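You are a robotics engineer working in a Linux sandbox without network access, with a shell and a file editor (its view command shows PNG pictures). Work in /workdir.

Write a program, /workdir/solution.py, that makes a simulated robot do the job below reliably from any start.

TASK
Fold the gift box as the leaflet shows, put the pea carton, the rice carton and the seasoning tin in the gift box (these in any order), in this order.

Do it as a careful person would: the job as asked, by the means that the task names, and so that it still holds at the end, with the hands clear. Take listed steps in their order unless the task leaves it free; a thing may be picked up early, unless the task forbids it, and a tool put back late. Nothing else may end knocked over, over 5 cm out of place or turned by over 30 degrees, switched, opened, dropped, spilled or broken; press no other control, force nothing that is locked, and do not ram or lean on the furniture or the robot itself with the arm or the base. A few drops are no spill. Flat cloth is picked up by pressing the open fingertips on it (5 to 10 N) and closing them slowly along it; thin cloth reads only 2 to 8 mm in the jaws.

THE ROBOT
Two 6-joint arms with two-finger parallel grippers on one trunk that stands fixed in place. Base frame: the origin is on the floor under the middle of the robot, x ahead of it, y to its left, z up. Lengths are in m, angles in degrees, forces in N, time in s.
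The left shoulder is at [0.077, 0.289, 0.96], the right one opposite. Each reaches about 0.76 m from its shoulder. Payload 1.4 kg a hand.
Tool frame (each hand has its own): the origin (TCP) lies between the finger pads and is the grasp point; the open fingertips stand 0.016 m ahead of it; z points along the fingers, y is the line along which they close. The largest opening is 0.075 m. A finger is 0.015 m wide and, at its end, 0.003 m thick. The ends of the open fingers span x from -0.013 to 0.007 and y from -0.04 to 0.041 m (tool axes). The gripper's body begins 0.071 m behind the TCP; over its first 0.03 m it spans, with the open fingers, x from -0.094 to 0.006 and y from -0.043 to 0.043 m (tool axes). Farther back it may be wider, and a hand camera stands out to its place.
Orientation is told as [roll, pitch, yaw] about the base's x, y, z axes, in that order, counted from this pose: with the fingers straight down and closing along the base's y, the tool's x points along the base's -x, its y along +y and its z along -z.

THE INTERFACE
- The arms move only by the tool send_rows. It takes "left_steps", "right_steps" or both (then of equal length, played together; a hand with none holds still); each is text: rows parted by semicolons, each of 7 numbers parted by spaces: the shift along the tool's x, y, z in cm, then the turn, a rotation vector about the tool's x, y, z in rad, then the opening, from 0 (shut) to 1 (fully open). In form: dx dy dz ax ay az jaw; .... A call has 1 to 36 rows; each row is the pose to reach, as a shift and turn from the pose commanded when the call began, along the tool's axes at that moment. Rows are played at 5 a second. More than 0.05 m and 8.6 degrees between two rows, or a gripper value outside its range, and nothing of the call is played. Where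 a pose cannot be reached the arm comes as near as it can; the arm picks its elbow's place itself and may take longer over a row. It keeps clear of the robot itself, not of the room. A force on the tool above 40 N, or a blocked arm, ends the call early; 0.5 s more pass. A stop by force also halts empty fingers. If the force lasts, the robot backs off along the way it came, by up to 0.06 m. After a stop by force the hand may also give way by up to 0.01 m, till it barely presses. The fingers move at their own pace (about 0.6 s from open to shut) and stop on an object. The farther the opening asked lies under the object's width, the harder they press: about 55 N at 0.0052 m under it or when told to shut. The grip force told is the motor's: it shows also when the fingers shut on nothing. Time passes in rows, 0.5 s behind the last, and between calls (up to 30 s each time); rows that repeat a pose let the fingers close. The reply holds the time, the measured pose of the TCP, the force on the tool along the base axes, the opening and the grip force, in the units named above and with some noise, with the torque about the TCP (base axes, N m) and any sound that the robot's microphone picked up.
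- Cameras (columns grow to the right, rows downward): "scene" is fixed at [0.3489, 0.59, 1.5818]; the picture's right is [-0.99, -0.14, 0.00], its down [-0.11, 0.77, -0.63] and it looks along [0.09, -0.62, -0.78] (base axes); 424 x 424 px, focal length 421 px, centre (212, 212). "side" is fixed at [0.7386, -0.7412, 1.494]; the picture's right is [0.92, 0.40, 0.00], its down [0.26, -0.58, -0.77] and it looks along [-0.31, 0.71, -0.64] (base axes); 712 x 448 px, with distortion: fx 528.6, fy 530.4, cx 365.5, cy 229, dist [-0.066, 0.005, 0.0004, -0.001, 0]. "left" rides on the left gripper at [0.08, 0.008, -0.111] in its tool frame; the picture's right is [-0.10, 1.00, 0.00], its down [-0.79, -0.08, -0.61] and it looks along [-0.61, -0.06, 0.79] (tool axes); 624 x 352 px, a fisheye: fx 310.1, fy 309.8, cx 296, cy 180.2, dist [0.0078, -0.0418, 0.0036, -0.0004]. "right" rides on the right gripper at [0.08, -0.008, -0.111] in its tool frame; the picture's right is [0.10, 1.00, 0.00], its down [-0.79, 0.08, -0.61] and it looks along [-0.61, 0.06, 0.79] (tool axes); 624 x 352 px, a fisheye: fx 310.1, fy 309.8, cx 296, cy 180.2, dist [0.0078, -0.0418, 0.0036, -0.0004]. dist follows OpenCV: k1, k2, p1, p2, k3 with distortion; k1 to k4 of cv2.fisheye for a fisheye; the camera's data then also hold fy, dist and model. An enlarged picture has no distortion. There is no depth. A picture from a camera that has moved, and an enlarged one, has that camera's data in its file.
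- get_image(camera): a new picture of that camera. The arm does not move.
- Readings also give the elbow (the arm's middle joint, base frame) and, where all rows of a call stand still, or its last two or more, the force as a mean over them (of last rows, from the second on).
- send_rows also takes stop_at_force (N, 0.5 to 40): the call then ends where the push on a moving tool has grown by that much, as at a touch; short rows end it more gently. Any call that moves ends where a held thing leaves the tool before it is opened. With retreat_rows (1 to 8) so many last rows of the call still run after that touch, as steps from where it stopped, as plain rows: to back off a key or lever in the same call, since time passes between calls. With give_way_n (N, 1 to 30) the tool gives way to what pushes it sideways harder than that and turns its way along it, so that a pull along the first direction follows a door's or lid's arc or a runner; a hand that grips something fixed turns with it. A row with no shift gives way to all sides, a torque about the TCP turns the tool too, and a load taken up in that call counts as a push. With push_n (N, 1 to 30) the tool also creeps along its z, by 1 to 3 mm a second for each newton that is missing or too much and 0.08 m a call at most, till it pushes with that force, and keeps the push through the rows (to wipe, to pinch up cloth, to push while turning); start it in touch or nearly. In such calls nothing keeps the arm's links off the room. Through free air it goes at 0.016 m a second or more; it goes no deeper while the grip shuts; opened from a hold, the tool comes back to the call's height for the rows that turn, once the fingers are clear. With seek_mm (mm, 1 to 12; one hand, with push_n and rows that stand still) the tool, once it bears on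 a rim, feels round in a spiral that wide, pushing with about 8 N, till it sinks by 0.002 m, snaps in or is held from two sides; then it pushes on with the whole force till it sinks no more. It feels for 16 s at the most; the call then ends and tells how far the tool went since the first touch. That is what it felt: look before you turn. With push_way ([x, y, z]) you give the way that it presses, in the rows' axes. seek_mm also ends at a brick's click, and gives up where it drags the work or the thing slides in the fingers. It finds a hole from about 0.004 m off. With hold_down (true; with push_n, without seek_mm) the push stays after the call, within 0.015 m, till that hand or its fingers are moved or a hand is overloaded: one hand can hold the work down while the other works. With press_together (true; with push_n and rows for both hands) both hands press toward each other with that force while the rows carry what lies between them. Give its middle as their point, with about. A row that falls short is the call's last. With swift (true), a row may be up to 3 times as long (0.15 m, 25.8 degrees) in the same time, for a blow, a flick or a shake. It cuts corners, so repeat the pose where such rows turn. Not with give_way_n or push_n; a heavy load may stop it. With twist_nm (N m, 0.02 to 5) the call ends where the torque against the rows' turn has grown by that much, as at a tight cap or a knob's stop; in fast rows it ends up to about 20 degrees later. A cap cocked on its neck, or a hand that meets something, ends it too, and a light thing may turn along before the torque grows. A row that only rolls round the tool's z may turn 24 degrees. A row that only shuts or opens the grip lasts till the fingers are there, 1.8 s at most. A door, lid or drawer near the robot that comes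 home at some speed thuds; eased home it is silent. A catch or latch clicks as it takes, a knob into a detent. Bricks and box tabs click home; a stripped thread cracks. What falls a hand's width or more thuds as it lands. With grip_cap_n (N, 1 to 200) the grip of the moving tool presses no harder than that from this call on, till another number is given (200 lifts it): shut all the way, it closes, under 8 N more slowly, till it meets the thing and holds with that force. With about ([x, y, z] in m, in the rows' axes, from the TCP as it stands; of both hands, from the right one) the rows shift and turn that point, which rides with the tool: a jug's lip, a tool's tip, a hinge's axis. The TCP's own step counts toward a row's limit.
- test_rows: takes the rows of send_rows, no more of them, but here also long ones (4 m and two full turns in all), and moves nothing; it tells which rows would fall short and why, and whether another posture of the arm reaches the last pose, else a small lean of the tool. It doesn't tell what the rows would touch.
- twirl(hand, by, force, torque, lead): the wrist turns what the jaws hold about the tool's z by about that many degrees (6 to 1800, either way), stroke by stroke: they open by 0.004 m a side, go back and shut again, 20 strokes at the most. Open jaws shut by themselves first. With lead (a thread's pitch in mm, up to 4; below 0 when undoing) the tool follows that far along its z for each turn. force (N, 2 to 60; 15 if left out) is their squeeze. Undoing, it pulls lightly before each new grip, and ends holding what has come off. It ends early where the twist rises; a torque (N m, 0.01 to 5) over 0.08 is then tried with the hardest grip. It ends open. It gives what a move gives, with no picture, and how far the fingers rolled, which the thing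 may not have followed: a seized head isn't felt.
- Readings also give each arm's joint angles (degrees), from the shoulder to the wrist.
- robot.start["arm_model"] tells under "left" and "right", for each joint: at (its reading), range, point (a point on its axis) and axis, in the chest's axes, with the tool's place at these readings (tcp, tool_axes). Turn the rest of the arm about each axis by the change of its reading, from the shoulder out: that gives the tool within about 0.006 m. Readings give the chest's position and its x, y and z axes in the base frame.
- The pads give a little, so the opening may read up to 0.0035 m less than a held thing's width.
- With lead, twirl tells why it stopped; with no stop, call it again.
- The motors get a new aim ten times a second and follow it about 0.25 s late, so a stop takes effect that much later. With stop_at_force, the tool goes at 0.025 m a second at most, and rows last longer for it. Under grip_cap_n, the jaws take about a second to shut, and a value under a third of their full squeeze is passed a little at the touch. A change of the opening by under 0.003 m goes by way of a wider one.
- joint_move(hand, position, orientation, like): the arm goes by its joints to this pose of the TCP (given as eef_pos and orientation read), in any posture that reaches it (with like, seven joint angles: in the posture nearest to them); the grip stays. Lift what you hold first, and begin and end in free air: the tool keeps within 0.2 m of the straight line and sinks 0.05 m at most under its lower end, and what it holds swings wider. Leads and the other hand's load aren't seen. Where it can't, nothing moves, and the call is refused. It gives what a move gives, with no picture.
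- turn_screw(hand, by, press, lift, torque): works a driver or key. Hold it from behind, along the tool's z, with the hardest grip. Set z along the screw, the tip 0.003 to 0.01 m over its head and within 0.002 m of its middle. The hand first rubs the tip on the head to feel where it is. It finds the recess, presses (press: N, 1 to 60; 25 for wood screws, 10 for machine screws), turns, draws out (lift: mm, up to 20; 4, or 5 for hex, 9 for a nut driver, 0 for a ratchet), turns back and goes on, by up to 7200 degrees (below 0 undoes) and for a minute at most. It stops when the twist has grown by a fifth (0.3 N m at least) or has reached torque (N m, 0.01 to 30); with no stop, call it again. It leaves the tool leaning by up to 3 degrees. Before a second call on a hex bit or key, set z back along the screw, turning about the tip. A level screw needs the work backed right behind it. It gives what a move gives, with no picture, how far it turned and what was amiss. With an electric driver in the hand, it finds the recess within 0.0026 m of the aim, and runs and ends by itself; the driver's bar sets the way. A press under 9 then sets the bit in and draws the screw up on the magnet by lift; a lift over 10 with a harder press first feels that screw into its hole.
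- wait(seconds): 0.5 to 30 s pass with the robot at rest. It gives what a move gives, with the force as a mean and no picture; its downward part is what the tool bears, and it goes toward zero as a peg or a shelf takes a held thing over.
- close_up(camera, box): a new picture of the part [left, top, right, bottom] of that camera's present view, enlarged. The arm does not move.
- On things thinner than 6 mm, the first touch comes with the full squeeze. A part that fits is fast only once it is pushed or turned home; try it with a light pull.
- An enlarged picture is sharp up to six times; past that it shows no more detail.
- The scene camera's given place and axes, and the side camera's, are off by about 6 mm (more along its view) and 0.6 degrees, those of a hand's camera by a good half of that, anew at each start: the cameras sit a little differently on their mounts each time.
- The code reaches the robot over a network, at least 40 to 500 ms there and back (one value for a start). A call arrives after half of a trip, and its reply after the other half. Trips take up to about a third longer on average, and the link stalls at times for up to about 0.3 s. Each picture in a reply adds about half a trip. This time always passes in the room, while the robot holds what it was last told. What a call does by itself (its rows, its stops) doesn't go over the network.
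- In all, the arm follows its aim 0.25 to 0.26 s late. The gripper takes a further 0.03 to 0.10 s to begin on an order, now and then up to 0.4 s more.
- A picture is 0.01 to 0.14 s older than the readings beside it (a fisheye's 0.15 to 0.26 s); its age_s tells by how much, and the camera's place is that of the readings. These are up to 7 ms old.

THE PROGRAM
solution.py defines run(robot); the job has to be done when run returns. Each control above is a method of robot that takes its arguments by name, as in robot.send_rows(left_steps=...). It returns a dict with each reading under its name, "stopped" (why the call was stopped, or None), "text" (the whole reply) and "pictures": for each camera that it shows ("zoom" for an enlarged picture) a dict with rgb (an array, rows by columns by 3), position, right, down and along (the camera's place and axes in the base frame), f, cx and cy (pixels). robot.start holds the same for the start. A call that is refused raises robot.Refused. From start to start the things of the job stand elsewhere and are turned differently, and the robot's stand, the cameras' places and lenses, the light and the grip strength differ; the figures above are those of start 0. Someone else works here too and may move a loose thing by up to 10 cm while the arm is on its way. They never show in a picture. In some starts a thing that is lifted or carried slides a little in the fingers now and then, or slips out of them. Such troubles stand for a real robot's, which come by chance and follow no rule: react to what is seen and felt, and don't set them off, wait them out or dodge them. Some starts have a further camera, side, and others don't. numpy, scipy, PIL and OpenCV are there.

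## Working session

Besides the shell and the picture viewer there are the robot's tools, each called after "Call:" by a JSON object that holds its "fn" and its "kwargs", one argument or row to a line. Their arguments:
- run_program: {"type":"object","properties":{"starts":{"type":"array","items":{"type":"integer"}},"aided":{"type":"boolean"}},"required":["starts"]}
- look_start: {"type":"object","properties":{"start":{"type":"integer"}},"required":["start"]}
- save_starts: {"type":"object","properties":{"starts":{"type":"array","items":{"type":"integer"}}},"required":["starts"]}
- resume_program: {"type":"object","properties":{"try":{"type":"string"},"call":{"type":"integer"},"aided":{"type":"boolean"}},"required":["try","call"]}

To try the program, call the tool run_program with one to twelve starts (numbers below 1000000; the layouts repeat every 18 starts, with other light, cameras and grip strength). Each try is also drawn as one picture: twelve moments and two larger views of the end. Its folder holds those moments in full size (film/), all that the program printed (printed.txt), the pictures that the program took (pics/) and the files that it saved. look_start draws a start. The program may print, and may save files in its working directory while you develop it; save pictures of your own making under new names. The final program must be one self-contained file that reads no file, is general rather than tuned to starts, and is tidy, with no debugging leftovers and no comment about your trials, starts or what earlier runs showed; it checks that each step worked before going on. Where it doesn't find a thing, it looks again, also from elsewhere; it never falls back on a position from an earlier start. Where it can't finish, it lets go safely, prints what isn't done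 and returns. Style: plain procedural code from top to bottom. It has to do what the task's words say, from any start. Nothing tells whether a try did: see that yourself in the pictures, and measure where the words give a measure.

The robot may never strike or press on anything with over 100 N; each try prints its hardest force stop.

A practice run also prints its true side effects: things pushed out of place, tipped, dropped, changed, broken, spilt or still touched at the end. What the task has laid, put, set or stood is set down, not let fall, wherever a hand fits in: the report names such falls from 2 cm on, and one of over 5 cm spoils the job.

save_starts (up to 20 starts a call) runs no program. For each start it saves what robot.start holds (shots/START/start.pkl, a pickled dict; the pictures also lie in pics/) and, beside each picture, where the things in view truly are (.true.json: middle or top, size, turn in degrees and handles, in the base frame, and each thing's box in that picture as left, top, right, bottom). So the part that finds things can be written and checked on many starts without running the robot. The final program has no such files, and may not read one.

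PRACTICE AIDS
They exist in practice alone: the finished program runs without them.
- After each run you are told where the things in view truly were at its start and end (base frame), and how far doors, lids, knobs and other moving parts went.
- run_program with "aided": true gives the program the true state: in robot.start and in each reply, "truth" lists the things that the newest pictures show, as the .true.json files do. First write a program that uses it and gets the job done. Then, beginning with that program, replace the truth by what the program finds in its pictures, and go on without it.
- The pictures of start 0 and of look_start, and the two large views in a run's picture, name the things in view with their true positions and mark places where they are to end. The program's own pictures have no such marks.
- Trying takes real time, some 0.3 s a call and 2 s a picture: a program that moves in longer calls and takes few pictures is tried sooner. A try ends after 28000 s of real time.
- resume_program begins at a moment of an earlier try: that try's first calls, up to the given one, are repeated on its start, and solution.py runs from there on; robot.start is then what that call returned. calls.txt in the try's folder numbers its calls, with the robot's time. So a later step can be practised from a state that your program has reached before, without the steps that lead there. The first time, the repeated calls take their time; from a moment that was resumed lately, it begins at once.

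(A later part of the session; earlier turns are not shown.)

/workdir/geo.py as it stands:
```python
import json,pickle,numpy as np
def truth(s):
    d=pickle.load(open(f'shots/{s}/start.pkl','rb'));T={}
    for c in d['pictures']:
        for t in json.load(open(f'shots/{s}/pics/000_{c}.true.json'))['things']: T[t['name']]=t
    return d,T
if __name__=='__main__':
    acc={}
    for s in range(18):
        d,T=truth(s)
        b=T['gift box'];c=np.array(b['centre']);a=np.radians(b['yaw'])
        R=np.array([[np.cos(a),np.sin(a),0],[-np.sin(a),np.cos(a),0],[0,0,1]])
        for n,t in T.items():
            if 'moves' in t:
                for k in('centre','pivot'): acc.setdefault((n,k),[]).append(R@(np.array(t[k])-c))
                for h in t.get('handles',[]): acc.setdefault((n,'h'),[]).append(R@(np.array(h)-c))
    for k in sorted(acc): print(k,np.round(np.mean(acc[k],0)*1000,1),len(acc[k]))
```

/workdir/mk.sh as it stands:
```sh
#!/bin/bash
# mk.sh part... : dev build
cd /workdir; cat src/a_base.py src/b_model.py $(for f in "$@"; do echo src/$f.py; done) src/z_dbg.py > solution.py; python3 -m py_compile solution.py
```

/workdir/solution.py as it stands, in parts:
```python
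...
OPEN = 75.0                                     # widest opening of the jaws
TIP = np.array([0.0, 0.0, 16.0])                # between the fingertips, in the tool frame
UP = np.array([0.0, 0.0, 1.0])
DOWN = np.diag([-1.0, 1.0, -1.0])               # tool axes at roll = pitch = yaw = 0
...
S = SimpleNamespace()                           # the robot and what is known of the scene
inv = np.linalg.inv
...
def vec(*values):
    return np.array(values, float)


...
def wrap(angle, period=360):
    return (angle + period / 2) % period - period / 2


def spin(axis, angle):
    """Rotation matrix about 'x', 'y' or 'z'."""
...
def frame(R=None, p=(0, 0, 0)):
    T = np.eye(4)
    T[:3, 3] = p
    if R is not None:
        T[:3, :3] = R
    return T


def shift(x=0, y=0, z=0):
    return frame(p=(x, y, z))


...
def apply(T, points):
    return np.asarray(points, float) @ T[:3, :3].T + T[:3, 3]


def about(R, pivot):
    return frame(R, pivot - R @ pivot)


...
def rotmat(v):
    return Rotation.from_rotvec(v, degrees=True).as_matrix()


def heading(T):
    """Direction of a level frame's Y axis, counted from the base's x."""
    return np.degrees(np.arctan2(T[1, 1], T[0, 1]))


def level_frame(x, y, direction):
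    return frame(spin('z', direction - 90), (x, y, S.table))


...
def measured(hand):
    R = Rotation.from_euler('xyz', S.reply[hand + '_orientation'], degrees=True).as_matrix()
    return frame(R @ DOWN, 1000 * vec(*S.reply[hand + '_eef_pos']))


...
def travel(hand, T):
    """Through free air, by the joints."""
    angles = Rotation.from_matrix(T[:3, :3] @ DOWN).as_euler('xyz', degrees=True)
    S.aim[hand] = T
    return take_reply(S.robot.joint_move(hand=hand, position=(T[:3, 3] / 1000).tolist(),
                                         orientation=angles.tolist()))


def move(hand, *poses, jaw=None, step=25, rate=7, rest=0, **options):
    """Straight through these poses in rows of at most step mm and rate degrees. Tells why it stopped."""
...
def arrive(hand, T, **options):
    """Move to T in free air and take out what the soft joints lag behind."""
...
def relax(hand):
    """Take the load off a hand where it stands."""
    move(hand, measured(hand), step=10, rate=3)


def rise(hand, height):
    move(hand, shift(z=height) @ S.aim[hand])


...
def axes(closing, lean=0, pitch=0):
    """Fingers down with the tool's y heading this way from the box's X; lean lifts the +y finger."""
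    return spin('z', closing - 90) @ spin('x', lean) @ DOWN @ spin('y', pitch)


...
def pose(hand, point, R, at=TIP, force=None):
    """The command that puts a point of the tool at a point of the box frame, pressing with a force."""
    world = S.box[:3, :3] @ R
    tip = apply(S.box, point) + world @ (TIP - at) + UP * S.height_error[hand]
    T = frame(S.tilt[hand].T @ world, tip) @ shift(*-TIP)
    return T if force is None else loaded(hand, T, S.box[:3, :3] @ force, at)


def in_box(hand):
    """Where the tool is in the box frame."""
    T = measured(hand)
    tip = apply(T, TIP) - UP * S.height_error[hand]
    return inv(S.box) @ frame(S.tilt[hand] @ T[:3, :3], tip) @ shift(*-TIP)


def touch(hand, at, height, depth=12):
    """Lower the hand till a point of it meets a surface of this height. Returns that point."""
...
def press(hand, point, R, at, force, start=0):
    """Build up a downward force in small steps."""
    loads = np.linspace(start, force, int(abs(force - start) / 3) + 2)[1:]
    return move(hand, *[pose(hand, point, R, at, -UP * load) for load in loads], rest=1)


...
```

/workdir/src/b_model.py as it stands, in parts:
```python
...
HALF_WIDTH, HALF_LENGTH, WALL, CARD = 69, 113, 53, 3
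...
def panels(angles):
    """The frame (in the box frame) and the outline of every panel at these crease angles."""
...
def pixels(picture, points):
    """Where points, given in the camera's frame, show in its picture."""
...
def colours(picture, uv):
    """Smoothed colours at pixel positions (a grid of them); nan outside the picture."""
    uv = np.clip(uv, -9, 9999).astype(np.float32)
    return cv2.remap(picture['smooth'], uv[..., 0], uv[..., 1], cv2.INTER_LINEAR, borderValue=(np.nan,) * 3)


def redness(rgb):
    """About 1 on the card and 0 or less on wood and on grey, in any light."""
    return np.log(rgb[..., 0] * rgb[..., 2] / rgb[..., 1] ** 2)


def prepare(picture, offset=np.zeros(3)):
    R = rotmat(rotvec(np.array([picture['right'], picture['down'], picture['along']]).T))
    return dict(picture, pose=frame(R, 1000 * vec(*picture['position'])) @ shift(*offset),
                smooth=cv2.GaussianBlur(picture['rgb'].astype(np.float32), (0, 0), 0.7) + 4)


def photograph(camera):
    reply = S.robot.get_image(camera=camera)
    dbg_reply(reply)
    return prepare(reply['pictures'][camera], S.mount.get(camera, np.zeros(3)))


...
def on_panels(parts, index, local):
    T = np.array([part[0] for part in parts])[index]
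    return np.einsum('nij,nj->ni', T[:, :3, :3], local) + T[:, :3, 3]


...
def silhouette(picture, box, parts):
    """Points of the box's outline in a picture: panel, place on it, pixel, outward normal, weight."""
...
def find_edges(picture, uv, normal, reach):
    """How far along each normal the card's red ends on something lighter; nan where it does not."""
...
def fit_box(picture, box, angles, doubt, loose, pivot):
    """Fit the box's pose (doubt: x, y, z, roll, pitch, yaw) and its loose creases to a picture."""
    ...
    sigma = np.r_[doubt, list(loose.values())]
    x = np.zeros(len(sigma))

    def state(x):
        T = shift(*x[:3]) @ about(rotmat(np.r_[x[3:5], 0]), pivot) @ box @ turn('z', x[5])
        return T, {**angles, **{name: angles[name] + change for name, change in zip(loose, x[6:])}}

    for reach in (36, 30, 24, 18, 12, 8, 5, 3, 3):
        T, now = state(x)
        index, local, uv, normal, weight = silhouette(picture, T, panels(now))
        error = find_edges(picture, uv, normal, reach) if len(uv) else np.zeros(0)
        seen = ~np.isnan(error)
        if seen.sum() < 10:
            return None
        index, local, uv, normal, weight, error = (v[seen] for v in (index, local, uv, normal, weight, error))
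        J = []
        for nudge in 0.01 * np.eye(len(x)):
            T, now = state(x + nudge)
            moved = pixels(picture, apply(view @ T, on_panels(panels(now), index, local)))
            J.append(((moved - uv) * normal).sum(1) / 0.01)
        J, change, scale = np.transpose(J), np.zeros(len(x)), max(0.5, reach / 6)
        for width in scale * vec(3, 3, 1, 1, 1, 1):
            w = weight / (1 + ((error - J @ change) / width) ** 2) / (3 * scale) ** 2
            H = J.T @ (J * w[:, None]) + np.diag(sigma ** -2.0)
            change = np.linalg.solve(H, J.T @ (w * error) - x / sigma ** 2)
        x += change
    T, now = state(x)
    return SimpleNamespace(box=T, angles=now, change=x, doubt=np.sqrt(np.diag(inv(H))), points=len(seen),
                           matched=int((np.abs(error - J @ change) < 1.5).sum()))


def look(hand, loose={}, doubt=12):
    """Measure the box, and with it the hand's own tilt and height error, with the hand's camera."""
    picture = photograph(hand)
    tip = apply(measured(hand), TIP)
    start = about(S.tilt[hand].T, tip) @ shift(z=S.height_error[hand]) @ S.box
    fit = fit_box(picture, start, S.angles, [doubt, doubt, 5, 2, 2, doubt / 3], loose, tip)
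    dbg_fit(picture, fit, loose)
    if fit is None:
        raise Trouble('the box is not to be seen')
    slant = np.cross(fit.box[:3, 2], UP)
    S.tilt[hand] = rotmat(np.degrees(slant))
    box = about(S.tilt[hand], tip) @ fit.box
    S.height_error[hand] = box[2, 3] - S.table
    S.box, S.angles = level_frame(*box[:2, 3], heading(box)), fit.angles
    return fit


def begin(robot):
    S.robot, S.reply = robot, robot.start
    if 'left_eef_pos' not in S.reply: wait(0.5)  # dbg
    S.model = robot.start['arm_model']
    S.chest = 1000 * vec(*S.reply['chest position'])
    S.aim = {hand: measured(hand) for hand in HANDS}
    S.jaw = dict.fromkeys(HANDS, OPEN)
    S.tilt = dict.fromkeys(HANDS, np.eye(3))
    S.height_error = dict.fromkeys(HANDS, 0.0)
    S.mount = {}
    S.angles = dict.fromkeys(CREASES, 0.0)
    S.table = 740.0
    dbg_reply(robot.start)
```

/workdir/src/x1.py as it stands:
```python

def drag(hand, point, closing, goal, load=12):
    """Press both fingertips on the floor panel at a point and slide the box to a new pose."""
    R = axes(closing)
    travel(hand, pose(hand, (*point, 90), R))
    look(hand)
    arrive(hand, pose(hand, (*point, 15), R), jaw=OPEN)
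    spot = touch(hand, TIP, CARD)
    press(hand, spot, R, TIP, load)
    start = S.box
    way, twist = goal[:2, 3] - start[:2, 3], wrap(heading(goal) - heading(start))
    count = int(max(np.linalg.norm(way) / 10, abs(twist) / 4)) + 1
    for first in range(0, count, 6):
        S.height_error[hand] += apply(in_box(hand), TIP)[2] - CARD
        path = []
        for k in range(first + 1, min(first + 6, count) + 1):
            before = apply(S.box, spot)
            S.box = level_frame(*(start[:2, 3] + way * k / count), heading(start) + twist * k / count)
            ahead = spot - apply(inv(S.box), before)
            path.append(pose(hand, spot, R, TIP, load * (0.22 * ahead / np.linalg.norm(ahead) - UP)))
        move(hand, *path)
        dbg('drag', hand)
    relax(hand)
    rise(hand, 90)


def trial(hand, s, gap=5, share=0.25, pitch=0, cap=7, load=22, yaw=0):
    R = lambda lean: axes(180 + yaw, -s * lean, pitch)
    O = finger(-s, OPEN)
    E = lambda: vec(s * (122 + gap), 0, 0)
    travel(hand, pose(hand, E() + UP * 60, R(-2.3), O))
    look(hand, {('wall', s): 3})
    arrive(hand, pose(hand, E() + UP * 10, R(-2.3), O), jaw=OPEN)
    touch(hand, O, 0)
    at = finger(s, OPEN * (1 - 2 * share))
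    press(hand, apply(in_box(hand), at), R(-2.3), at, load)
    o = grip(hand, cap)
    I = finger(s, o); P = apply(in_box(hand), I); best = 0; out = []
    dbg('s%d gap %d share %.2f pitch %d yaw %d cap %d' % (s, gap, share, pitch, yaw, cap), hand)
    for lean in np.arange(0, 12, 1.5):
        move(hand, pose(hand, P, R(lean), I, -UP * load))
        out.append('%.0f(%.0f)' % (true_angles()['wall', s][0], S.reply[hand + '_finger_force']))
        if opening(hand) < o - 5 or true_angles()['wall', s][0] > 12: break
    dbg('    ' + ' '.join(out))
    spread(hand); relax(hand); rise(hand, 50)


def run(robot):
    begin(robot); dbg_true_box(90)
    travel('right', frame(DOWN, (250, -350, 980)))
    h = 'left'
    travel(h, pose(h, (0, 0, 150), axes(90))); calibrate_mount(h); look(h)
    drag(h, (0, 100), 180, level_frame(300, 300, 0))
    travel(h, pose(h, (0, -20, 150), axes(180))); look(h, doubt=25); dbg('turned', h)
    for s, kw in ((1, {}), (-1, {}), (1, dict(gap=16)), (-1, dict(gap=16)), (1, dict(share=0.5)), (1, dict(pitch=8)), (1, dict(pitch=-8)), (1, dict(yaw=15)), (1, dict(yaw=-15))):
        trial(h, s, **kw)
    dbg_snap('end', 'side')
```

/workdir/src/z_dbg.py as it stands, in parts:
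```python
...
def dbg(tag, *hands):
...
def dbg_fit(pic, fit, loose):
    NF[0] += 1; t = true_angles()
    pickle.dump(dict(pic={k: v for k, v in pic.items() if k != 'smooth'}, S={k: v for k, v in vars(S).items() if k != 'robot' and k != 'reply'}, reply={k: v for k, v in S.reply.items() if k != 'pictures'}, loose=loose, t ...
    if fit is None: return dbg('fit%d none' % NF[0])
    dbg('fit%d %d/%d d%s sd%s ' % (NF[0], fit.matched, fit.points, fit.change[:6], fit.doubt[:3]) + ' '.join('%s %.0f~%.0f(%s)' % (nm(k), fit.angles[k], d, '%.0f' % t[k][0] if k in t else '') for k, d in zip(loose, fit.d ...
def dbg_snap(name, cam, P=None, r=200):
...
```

```bash
cd /workdir; python3 - <<'E'
import re
s=open('src/b_model.py').read()
old=s[s.index("    T, now = state(x)\n    return SimpleNamespace(box=T"):s.index("def begin(robot)")]
new='''    T, now = state(x)
    _, _, uv, normal, _ = silhouette(picture, T, panels(now))
    if len(uv) < 10:
        return None
    matched = np.abs(find_edges(picture, uv, normal, 3)) < 2
    inside, outside = card_evidence(picture, uv + normal * vec(-3, 4)[:, None, None])
    return SimpleNamespace(box=T, angles=now, change=x, doubt=np.sqrt(np.diag(inv(H))), matched=matched.sum(),
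                           clashes=(~matched & ((inside < 0) | (outside > 0))).sum())


def card_evidence(picture, uv):
    """1 where pixels show the card, -1 where they show bare wood, else 0 (it may be hidden there)."""
    rgb = colours(picture, uv)
    wood = (redness(rgb) < 0.2) & (rgb[..., 0] > 0.6 * picture['card'][0]) & (rgb[..., 1] > 1.2 * picture['card'][1])
    return (redness(rgb) > 0.55) * 1.0 - wood


def search_box(pictures):
    """The level pose in which the box, folded as it now is, best covers the red in these pictures."""
    cell, margin = 6, 45
    x, y = np.meshgrid(np.arange(-150, 950, cell), np.arange(-450, 900, cell), indexing='ij')
    points = np.vstack([apply(T, np.c_[0.7 * outline + 0.3 * outline.mean(0), np.zeros(len(outline))])
                        for T, outline in panels(S.angles)]
                       + [[(u, v, CARD) for u in (-60, 0, 60) for v in (-100, -50, 0, 50, 100)]]
                       + [on_panels(panels(S.angles), [i] * 5, np.c_[[46] * 5, np.linspace(-80, 80, 5), [0] * 5])
                          for i in (1, 7)])
    layer = np.round(points[:, 2] / 12).astype(int)
    maps = {k: sum(card_evidence(p, pixels(p, apply(inv(p['pose']), np.dstack([x, y, 0 * x + S.table + 12 * k]))))
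                   for p in pictures) for k in set(layer)}
    maps = {k: cv2.GaussianBlur(m, (0, 0), 1.2) for k, m in maps.items()}
    best = (-np.inf, None)
    for direction in range(0, 360, 4):
        steps = np.round(points @ spin('z', direction - 90).T / cell).astype(int)[:, :2] + margin
        score = sum(maps[k][i:i + len(x) - 2 * margin, j:j + x.shape[1] - 2 * margin] for k, (i, j) in zip(layer, steps))
        i, j = np.add(np.unravel_index(score.argmax(), score.shape), margin)
        if score.max() > best[0]:
            best = (score.max(), level_frame(x[i, j], y[i, j], direction))
    return best[1] if best[0] > 0.3 * len(points) else None


def look(hand, loose={}, doubt=12, picture=None):
    """Measure the box, and with it the hand's own tilt and height error. None if it is not as thought."""
    picture = picture or photograph(hand)
    tip = apply(measured(hand), TIP)
    start = about(S.tilt[hand].T, tip) @ shift(z=S.height_error[hand]) @ S.box
    fit = fit_box(picture, start, S.angles, [doubt, doubt, 5, 2, 2, doubt / 3], loose, tip)
    dbg_fit(picture, fit, loose)
    if fit is None or fit.matched < 30 or fit.clashes > 0.2 * fit.matched:
        return None
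    S.tilt[hand] = rotmat(np.degrees(np.cross(fit.box[:3, 2], UP)))
    box = about(S.tilt[hand], tip) @ fit.box
    S.height_error[hand] = box[2, 3] - S.table
    S.box, S.angles = level_frame(*box[:2, 3], heading(box)), fit.angles
    return fit


def find_box(hand, loose={}):
    """Look for the box afresh, with the fixed cameras too."""
    picture = photograph(hand)
    box = search_box([picture] + [photograph(camera) for camera in S.fixed_cameras])
    if box is None:
        return None
    if all(abs(S.angles[kind, 1] - S.angles[kind, -1]) < 15 for kind in ('wall', 'end', 'inner')):
        box = level_frame(*box[:2, 3], heading(S.box) + wrap(heading(box) - heading(S.box), 180))
    S.box = box
    return look(hand, loose, 20, picture)


'''
s=s.replace(old,new)
s=s.replace('''    return dict(picture, pose=frame(R, 1000 * vec(*picture['position'])) @ shift(*offset),
                smooth=cv2.GaussianBlur(picture['rgb'].astype(np.float32), (0, 0), 0.7) + 4)''','''    smooth = cv2.GaussianBlur(picture['rgb'].astype(np.float32), (0, 0), 0.7) + 4
    red = smooth[redness(smooth) > 0.6]
    return dict(picture, pose=frame(R, 1000 * vec(*picture['position'])) @ shift(*offset), smooth=smooth,
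                card=np.median(red, 0) if len(red) > 200 else vec(160, 60, 60))''')
s=s.replace("    S.table = 740.0\n","    S.table = 740.0\n    S.box = level_frame(400, 200, 90)\n    S.fixed_cameras = [name for name in ('scene', 'side') if name in robot.start['pictures']]\n    S.fixed_cameras = ['scene']  # dbg\n")
open('src/b_model.py','w').write(s)
s=open('src/z_dbg.py').read()
s=s.replace("fit.matched, fit.points","fit.matched, fit.clashes")
open('src/z_dbg.py','w').write(s)
s=open('src/x1.py').read()
old=s[s.index("def drag("):s.index("def trial(")]
new='''def drag(hand, point, closing, goals, load=12):
    """Press both fingertips on the flat card at a point and slide the box through these poses."""
    R = axes(closing)
    travel(hand, pose(hand, (*point, 90), R))
    look(hand)
    arrive(hand, pose(hand, (*point, 15), R), jaw=OPEN)
    spot = touch(hand, TIP, CARD)
    press(hand, spot, R, TIP, load)
    for goal in goals:
        start = S.box
        way, twist = goal[:2, 3] - start[:2, 3], wrap(heading(goal) - heading(start))
        count = int(max(np.linalg.norm(way) / 10, abs(twist) / 4)) + 1
        for first in range(0, count, 8):
            S.height_error[hand] += apply(in_box(hand), TIP)[2] - CARD
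            path = []
            for k in range(first + 1, min(first + 8, count) + 1):
                before = apply(S.box, spot)
                S.box = level_frame(*(start[:2, 3] + way * k / count), heading(start) + twist * k / count)
                ahead = spot - apply(inv(S.box), before)
                path.append(pose(hand, spot, R, TIP, load * (0.25 * ahead / np.linalg.norm(ahead) - UP)))
            move(hand, *path)
            dbg('drag', hand)
    relax(hand)
    rise(hand, 90)


'''
s=s.replace(old,new)
s=s.replace('''    drag(h, (0, 100), 180, level_frame(300, 300, 0))
    travel(h, pose(h, (0, -20, 150), axes(180))); look(h, doubt=25); dbg('turned', h)
''','''    for k in range(3):
        drag(h, (0, 140), 180, [level_frame(300, 300, heading(S.box)), level_frame(300, 300, 0)])
        travel(h, frame(DOWN, (280, 300, 950))); find_box(h); dbg('turned %s %.0f' % (S.box[:2, 3], heading(S.box)), h)
        if abs(heading(S.box)) < 15: break
    else: return
''')
open('src/x1.py','w').write(s)
E
./mk.sh x1; cat > t6.py <<'E'
import sys,os,time;sys.path.insert(0,'/workdir')
from geo import truth
import warnings;warnings.simplefilter('ignore')
import solution as m,pickle,numpy as np
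for s in range(18):
    d,T=truth(s)
    class R: start=d
    m.begin(R);b=T['gift box'];row=[];t=time.time()
    for cams in(['scene'],['side'],['left'],['scene','left']):
        B=m.search_box([m.prepare(d['pictures'][c]) for c in cams])
        row.append(None if B is None else np.r_[B[:2,3]-1000*np.array(b['centre'][:2]),m.wrap(m.heading(B)-b['yaw'],180)].round().astype(int).tolist())
    print(s,row,round(time.time()-t,1))
E
python3 t6.py
```

```text
0 [[-10, -4, 1], [-4, -4, 1], [-4, 26, 1], [-10, 8, 1]] 0.2
1 [[7, -9, 0], [-5, 9, 0], [-5, 3, 0], [1, -3, 0]] 0.2
2 [[5, 8, 2], [11, 2, -2], [11, 8, 2], [5, 8, 2]] 0.2
3 [[5, -7, -2], [-1, -1, -2], [17, -1, -2], [11, -7, -2]] 0.2
4 [[-1, 2, 2], [5, -10, 2], None, [-1, 2, 2]] 0.2
5 [[-9, -3, -2], [-3, -3, 2], [15, 3, 2], [9, 3, 2]] 0.2
6 [[13, -2, -2], [-5, -2, -2], [1, -8, 2], [7, -8, 2]] 0.2
7 [[4, -7, -1], [-8, 11, -1], [-2, -7, -1], [-2, -7, -1]] 0.2
8 [[2, 10, -2], [2, -8, -2], [8, 4, -2], [2, 10, -2]] 0.2
9 [[-14, 7, 0], [-44, 49, -28], [22, -5, -4], [-14, 7, 0]] 0.2
10 [[0, 13, 1], [0, -5, 1], [30, -29, -3], [24, -29, -3]] 0.2
11 [[-5, -4, -1], [1, 2, -1], [13, 20, -21], [-5, -4, 3]] 0.2
12 [[-1, 13, -2], [5, -5, -2], [-25, 13, -2], [-7, 13, -2]] 0.2
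13 [[-12, 8, 2], [-6, 20, -2], [6, 8, 2], [-6, 8, 2]] 0.2
14 [[4, -4, -2], [-2, 2, -2], [-2, -28, 2], [4, -28, 2]] 0.2
15 [[11, -4, 1], [-7, 2, -3], [5, -10, -3], [11, 2, -3]] 0.2
16 [[0, -17, -3], [-84, 97, -83], [6, -5, -3], [6, -5, -3]] 0.2
17 [[-9, 1, 2], [-3, 13, 2], [3, -23, -6], [-9, -5, 2]] 0.2
```

```bash
cd /workdir && ls && cat mk.sh && cat src/a_base.py
```

```text
__pycache__
cam.py
dev.py
e1.py
e2.py
e3.py
e4.py
geo.py
log.txt
mk.sh
mont.py
ortho.py
pics
runs
shots
solution.py
src
start0
t1.py
t2.py
t3.py
t4.py
t5.py
t6.py
v
vis.py
#!/bin/bash
# mk.sh part... : dev build
cd /workdir; cat src/a_base.py src/b_model.py $(for f in "$@"; do echo src/$f.py; done) src/z_dbg.py > solution.py; python3 -m py_compile solution.py
"""Fold the gift box as its leaflet shows, then set the two cartons and the tin in it.

Lengths are in mm, angles in degrees, poses are 4 x 4 matrices. The box frame lies on the table
under the middle of the box's floor, with Y along the box and Z up.
"""
from types import SimpleNamespace

import cv2
import numpy as np
from scipy.spatial.transform import Rotation

HANDS = ('left', 'right')
OPEN = 75.0                                     # widest opening of the jaws
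TIP = np.array([0.0, 0.0, 16.0])                # between the fingertips, in the tool frame
UP = np.array([0.0, 0.0, 1.0])
DOWN = np.diag([-1.0, 1.0, -1.0])               # tool axes at roll = pitch = yaw = 0
JOINTS = [0, 1, 3, 4, 5, 6]                     # the joints that move, of the seven that are read
STIFFNESS = np.array([80, 80, 80, 10, 10, 10])  # of those joints, N m / rad

S = SimpleNamespace()                           # the robot and what is known of the scene
inv = np.linalg.inv


class Trouble(Exception):
    """A step did not work, even after retries."""


# ---------------------------------------------------------------- geometry

def vec(*values):
    return np.array(values, float)


def sin(angle):
    return np.sin(np.radians(angle))


def cos(angle):
    return np.cos(np.radians(angle))


def wrap(angle, period=360):
    return (angle + period / 2) % period - period / 2


def spin(axis, angle):
    """Rotation matrix about 'x', 'y' or 'z'."""
    i, j = {'x': (1, 2), 'y': (2, 0), 'z': (0, 1)}[axis]
    R = np.eye(3)
    R[i, i] = R[j, j] = cos(angle)
    R[j, i], R[i, j] = sin(angle), -sin(angle)
    return R


def frame(R=None, p=(0, 0, 0)):
    T = np.eye(4)
    T[:3, 3] = p
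    if R is not None:
        T[:3, :3] = R
    return T


def shift(x=0, y=0, z=0):
    return frame(p=(x, y, z))


def turn(axis, angle):
    return frame(spin(axis, angle))


def apply(T, points):
    return np.asarray(points, float) @ T[:3, :3].T + T[:3, 3]


def about(R, pivot):
    return frame(R, pivot - R @ pivot)


def rotvec(R):
    return Rotation.from_matrix(R).as_rotvec(degrees=True)


def rotmat(v):
    return Rotation.from_rotvec(v, degrees=True).as_matrix()


def heading(T):
    """Direction of a level frame's Y axis, counted from the base's x."""
    return np.degrees(np.arctan2(T[1, 1], T[0, 1]))


def level_frame(x, y, direction):
    return frame(spin('z', direction - 90), (x, y, S.table))


# ---------------------------------------------------------------- arm model

def forward(hand, q):
    """Tool pose and Jacobian (mm and rad for each rad) at these joint angles."""
    model = S.model[hand]
    T = shift(*S.chest)
    points, axes = [], []
    for joint, angle in zip(JOINTS, q):
        point, axis = 1000 * vec(*model['point'][joint]), vec(*model['axis'][joint])
        axis /= np.linalg.norm(axis)
        points.append(apply(T, point))
        axes.append(T[:3, :3] @ axis)
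        T = T @ about(rotmat(axis * (angle - model['at'][joint])), point)
    T = T @ frame(rotmat(rotvec(np.array(model['tool_axes']).T)), 1000 * vec(*model['tcp']))
    return T, np.vstack([np.cross(axes, T[:3, 3] - points).T, np.transpose(axes)])


def joints_for(hand, T):
    q = vec(*S.reply[hand + '_joint angles'])[JOINTS]
    scale = vec(.001, .001, .001, 1, 1, 1)
    for _ in range(40):
        now, J = forward(hand, q)
        error = np.r_[T[:3, 3] - now[:3, 3], np.radians(rotvec(T[:3, :3] @ now[:3, :3].T))] * scale
        if np.abs(error).max() < 1e-5:
            break
        J = J * scale[:, None]
        step = np.degrees(np.linalg.solve(J.T @ J + 1e-5 * np.eye(6), J.T @ error))
        q += step * min(1, 20 / np.abs(step).max())
    return q


def loaded(hand, T, force, at=TIP):
    """The command that makes the soft arm, standing at T, exert this force at a point of the tool."""
    q = joints_for(hand, T)
    torque = forward(hand, q)[1].T @ np.r_[force, np.cross(T[:3, :3] @ at, force)] / 1000
    return forward(hand, q + np.degrees(torque / STIFFNESS))[0]


# ---------------------------------------------------------------- moving

def measured(hand):
    R = Rotation.from_euler('xyz', S.reply[hand + '_orientation'], degrees=True).as_matrix()
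    return frame(R @ DOWN, 1000 * vec(*S.reply[hand + '_eef_pos']))


def opening(hand):
    return 1000 * S.reply[hand + '_opening']


def take_reply(reply):
    S.reply = reply
    dbg_reply(reply)
    if reply.get('stopped'):
        S.aim = {hand: measured(hand) for hand in HANDS}
    return reply.get('stopped')


def wait(seconds):
    take_reply(S.robot.wait(seconds=seconds))


def travel(hand, T):
    """Through free air, by the joints."""
    angles = Rotation.from_matrix(T[:3, :3] @ DOWN).as_euler('xyz', degrees=True)
    S.aim[hand] = T
    return take_reply(S.robot.joint_move(hand=hand, position=(T[:3, 3] / 1000).tolist(),
                                         orientation=angles.tolist()))


def move(hand, *poses, jaw=None, step=25, rate=7, rest=0, **options):
    """Straight through these poses in rows of at most step mm and rate degrees. Tells why it stopped."""
    rows, last = [], S.aim[hand]
    for T in poses:
        way, twist = T[:3, 3] - last[:3, 3], rotvec(last[:3, :3].T @ T[:3, :3])
        count = int(max(np.linalg.norm(way) / step, np.linalg.norm(twist) / rate) - 1e-6) + 1
        rows += [frame(last[:3, :3] @ rotmat(twist * k / count), last[:3, 3] + way * k / count)
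                 for k in range(1, count + 1)]
        last = T
    rows += [last] * max(rest, 1 - len(rows))
    if jaw is not None:
        S.jaw[hand] = jaw
    for first in range(0, len(rows), 36):
        part = rows[first:first + 36]
        steps = [inv(S.aim[hand]) @ T for T in part]
        text = ';'.join(' '.join('%.4f' % v for v in (*D[:3, 3] / 10, *np.radians(rotvec(D[:3, :3])),
                                                      S.jaw[hand] / OPEN)) for D in steps)
        S.aim[hand] = part[-1]
        stopped = take_reply(S.robot.send_rows(**{hand + '_steps': text}, **options))
        if stopped:
            return stopped
    return None


def arrive(hand, T, **options):
    """Move to T in free air and take out what the soft joints lag behind."""
    stopped = move(hand, T, **options)
    if not stopped:
        now = measured(hand)
        way, twist = T[:3, 3] - now[:3, 3], rotvec(T[:3, :3] @ now[:3, :3].T)
        if 1 < np.linalg.norm(way) < 15:
            stopped = move(hand, frame(rotmat(0.7 * twist) @ T[:3, :3], T[:3, 3] + 0.8 * way))
    return stopped


def grip(hand, force=200):
    move(hand, jaw=0, rest=3, grip_cap_n=force)
    return opening(hand)


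def spread(hand, width=OPEN):
    move(hand, jaw=width, grip_cap_n=200)


def relax(hand):
    """Take the load off a hand where it stands."""
    move(hand, measured(hand), step=10, rate=3)


def rise(hand, height):
    move(hand, shift(z=height) @ S.aim[hand])


# ---------------------------------------------------------------- poses in the box frame

def axes(closing, lean=0, pitch=0):
    """Fingers down with the tool's y heading this way from the box's X; lean lifts the +y finger."""
    return spin('z', closing - 90) @ spin('x', lean) @ DOWN @ spin('y', pitch)


def finger(side, width):
    """The inner face of one fingertip, in the tool frame."""
    return TIP + vec(0, side * width / 2, 0)


def pose(hand, point, R, at=TIP, force=None):
    """The command that puts a point of the tool at a point of the box frame, pressing with a force."""
    world = S.box[:3, :3] @ R
    tip = apply(S.box, point) + world @ (TIP - at) + UP * S.height_error[hand]
    T = frame(S.tilt[hand].T @ world, tip) @ shift(*-TIP)
    return T if force is None else loaded(hand, T, S.box[:3, :3] @ force, at)


def in_box(hand):
    """Where the tool is in the box frame."""
    T = measured(hand)
    tip = apply(T, TIP) - UP * S.height_error[hand]
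    return inv(S.box) @ frame(S.tilt[hand] @ T[:3, :3], tip) @ shift(*-TIP)


def touch(hand, at, height, depth=12):
    """Lower the hand till a point of it meets a surface of this height. Returns that point."""
    start = S.aim[hand]
    way = apply(in_box(hand), at)[2] - height + depth
    if not move(hand, shift(z=-way) @ start, step=3, stop_at_force=3):
        raise Trouble('the %s hand found nothing to press on' % hand)
    error = apply(in_box(hand), at)[2] - height
    dbg('touch %.1f' % error)
    if error > depth:
        raise Trouble('the %s hand met something too early' % hand)
    S.height_error[hand] += error
    return apply(in_box(hand), at)


def press(hand, point, R, at, force, start=0):
    """Build up a downward force in small steps."""
    loads = np.linspace(start, force, int(abs(force - start) / 3) + 2)[1:]
    return move(hand, *[pose(hand, point, R, at, -UP * load) for load in loads], rest=1)
```

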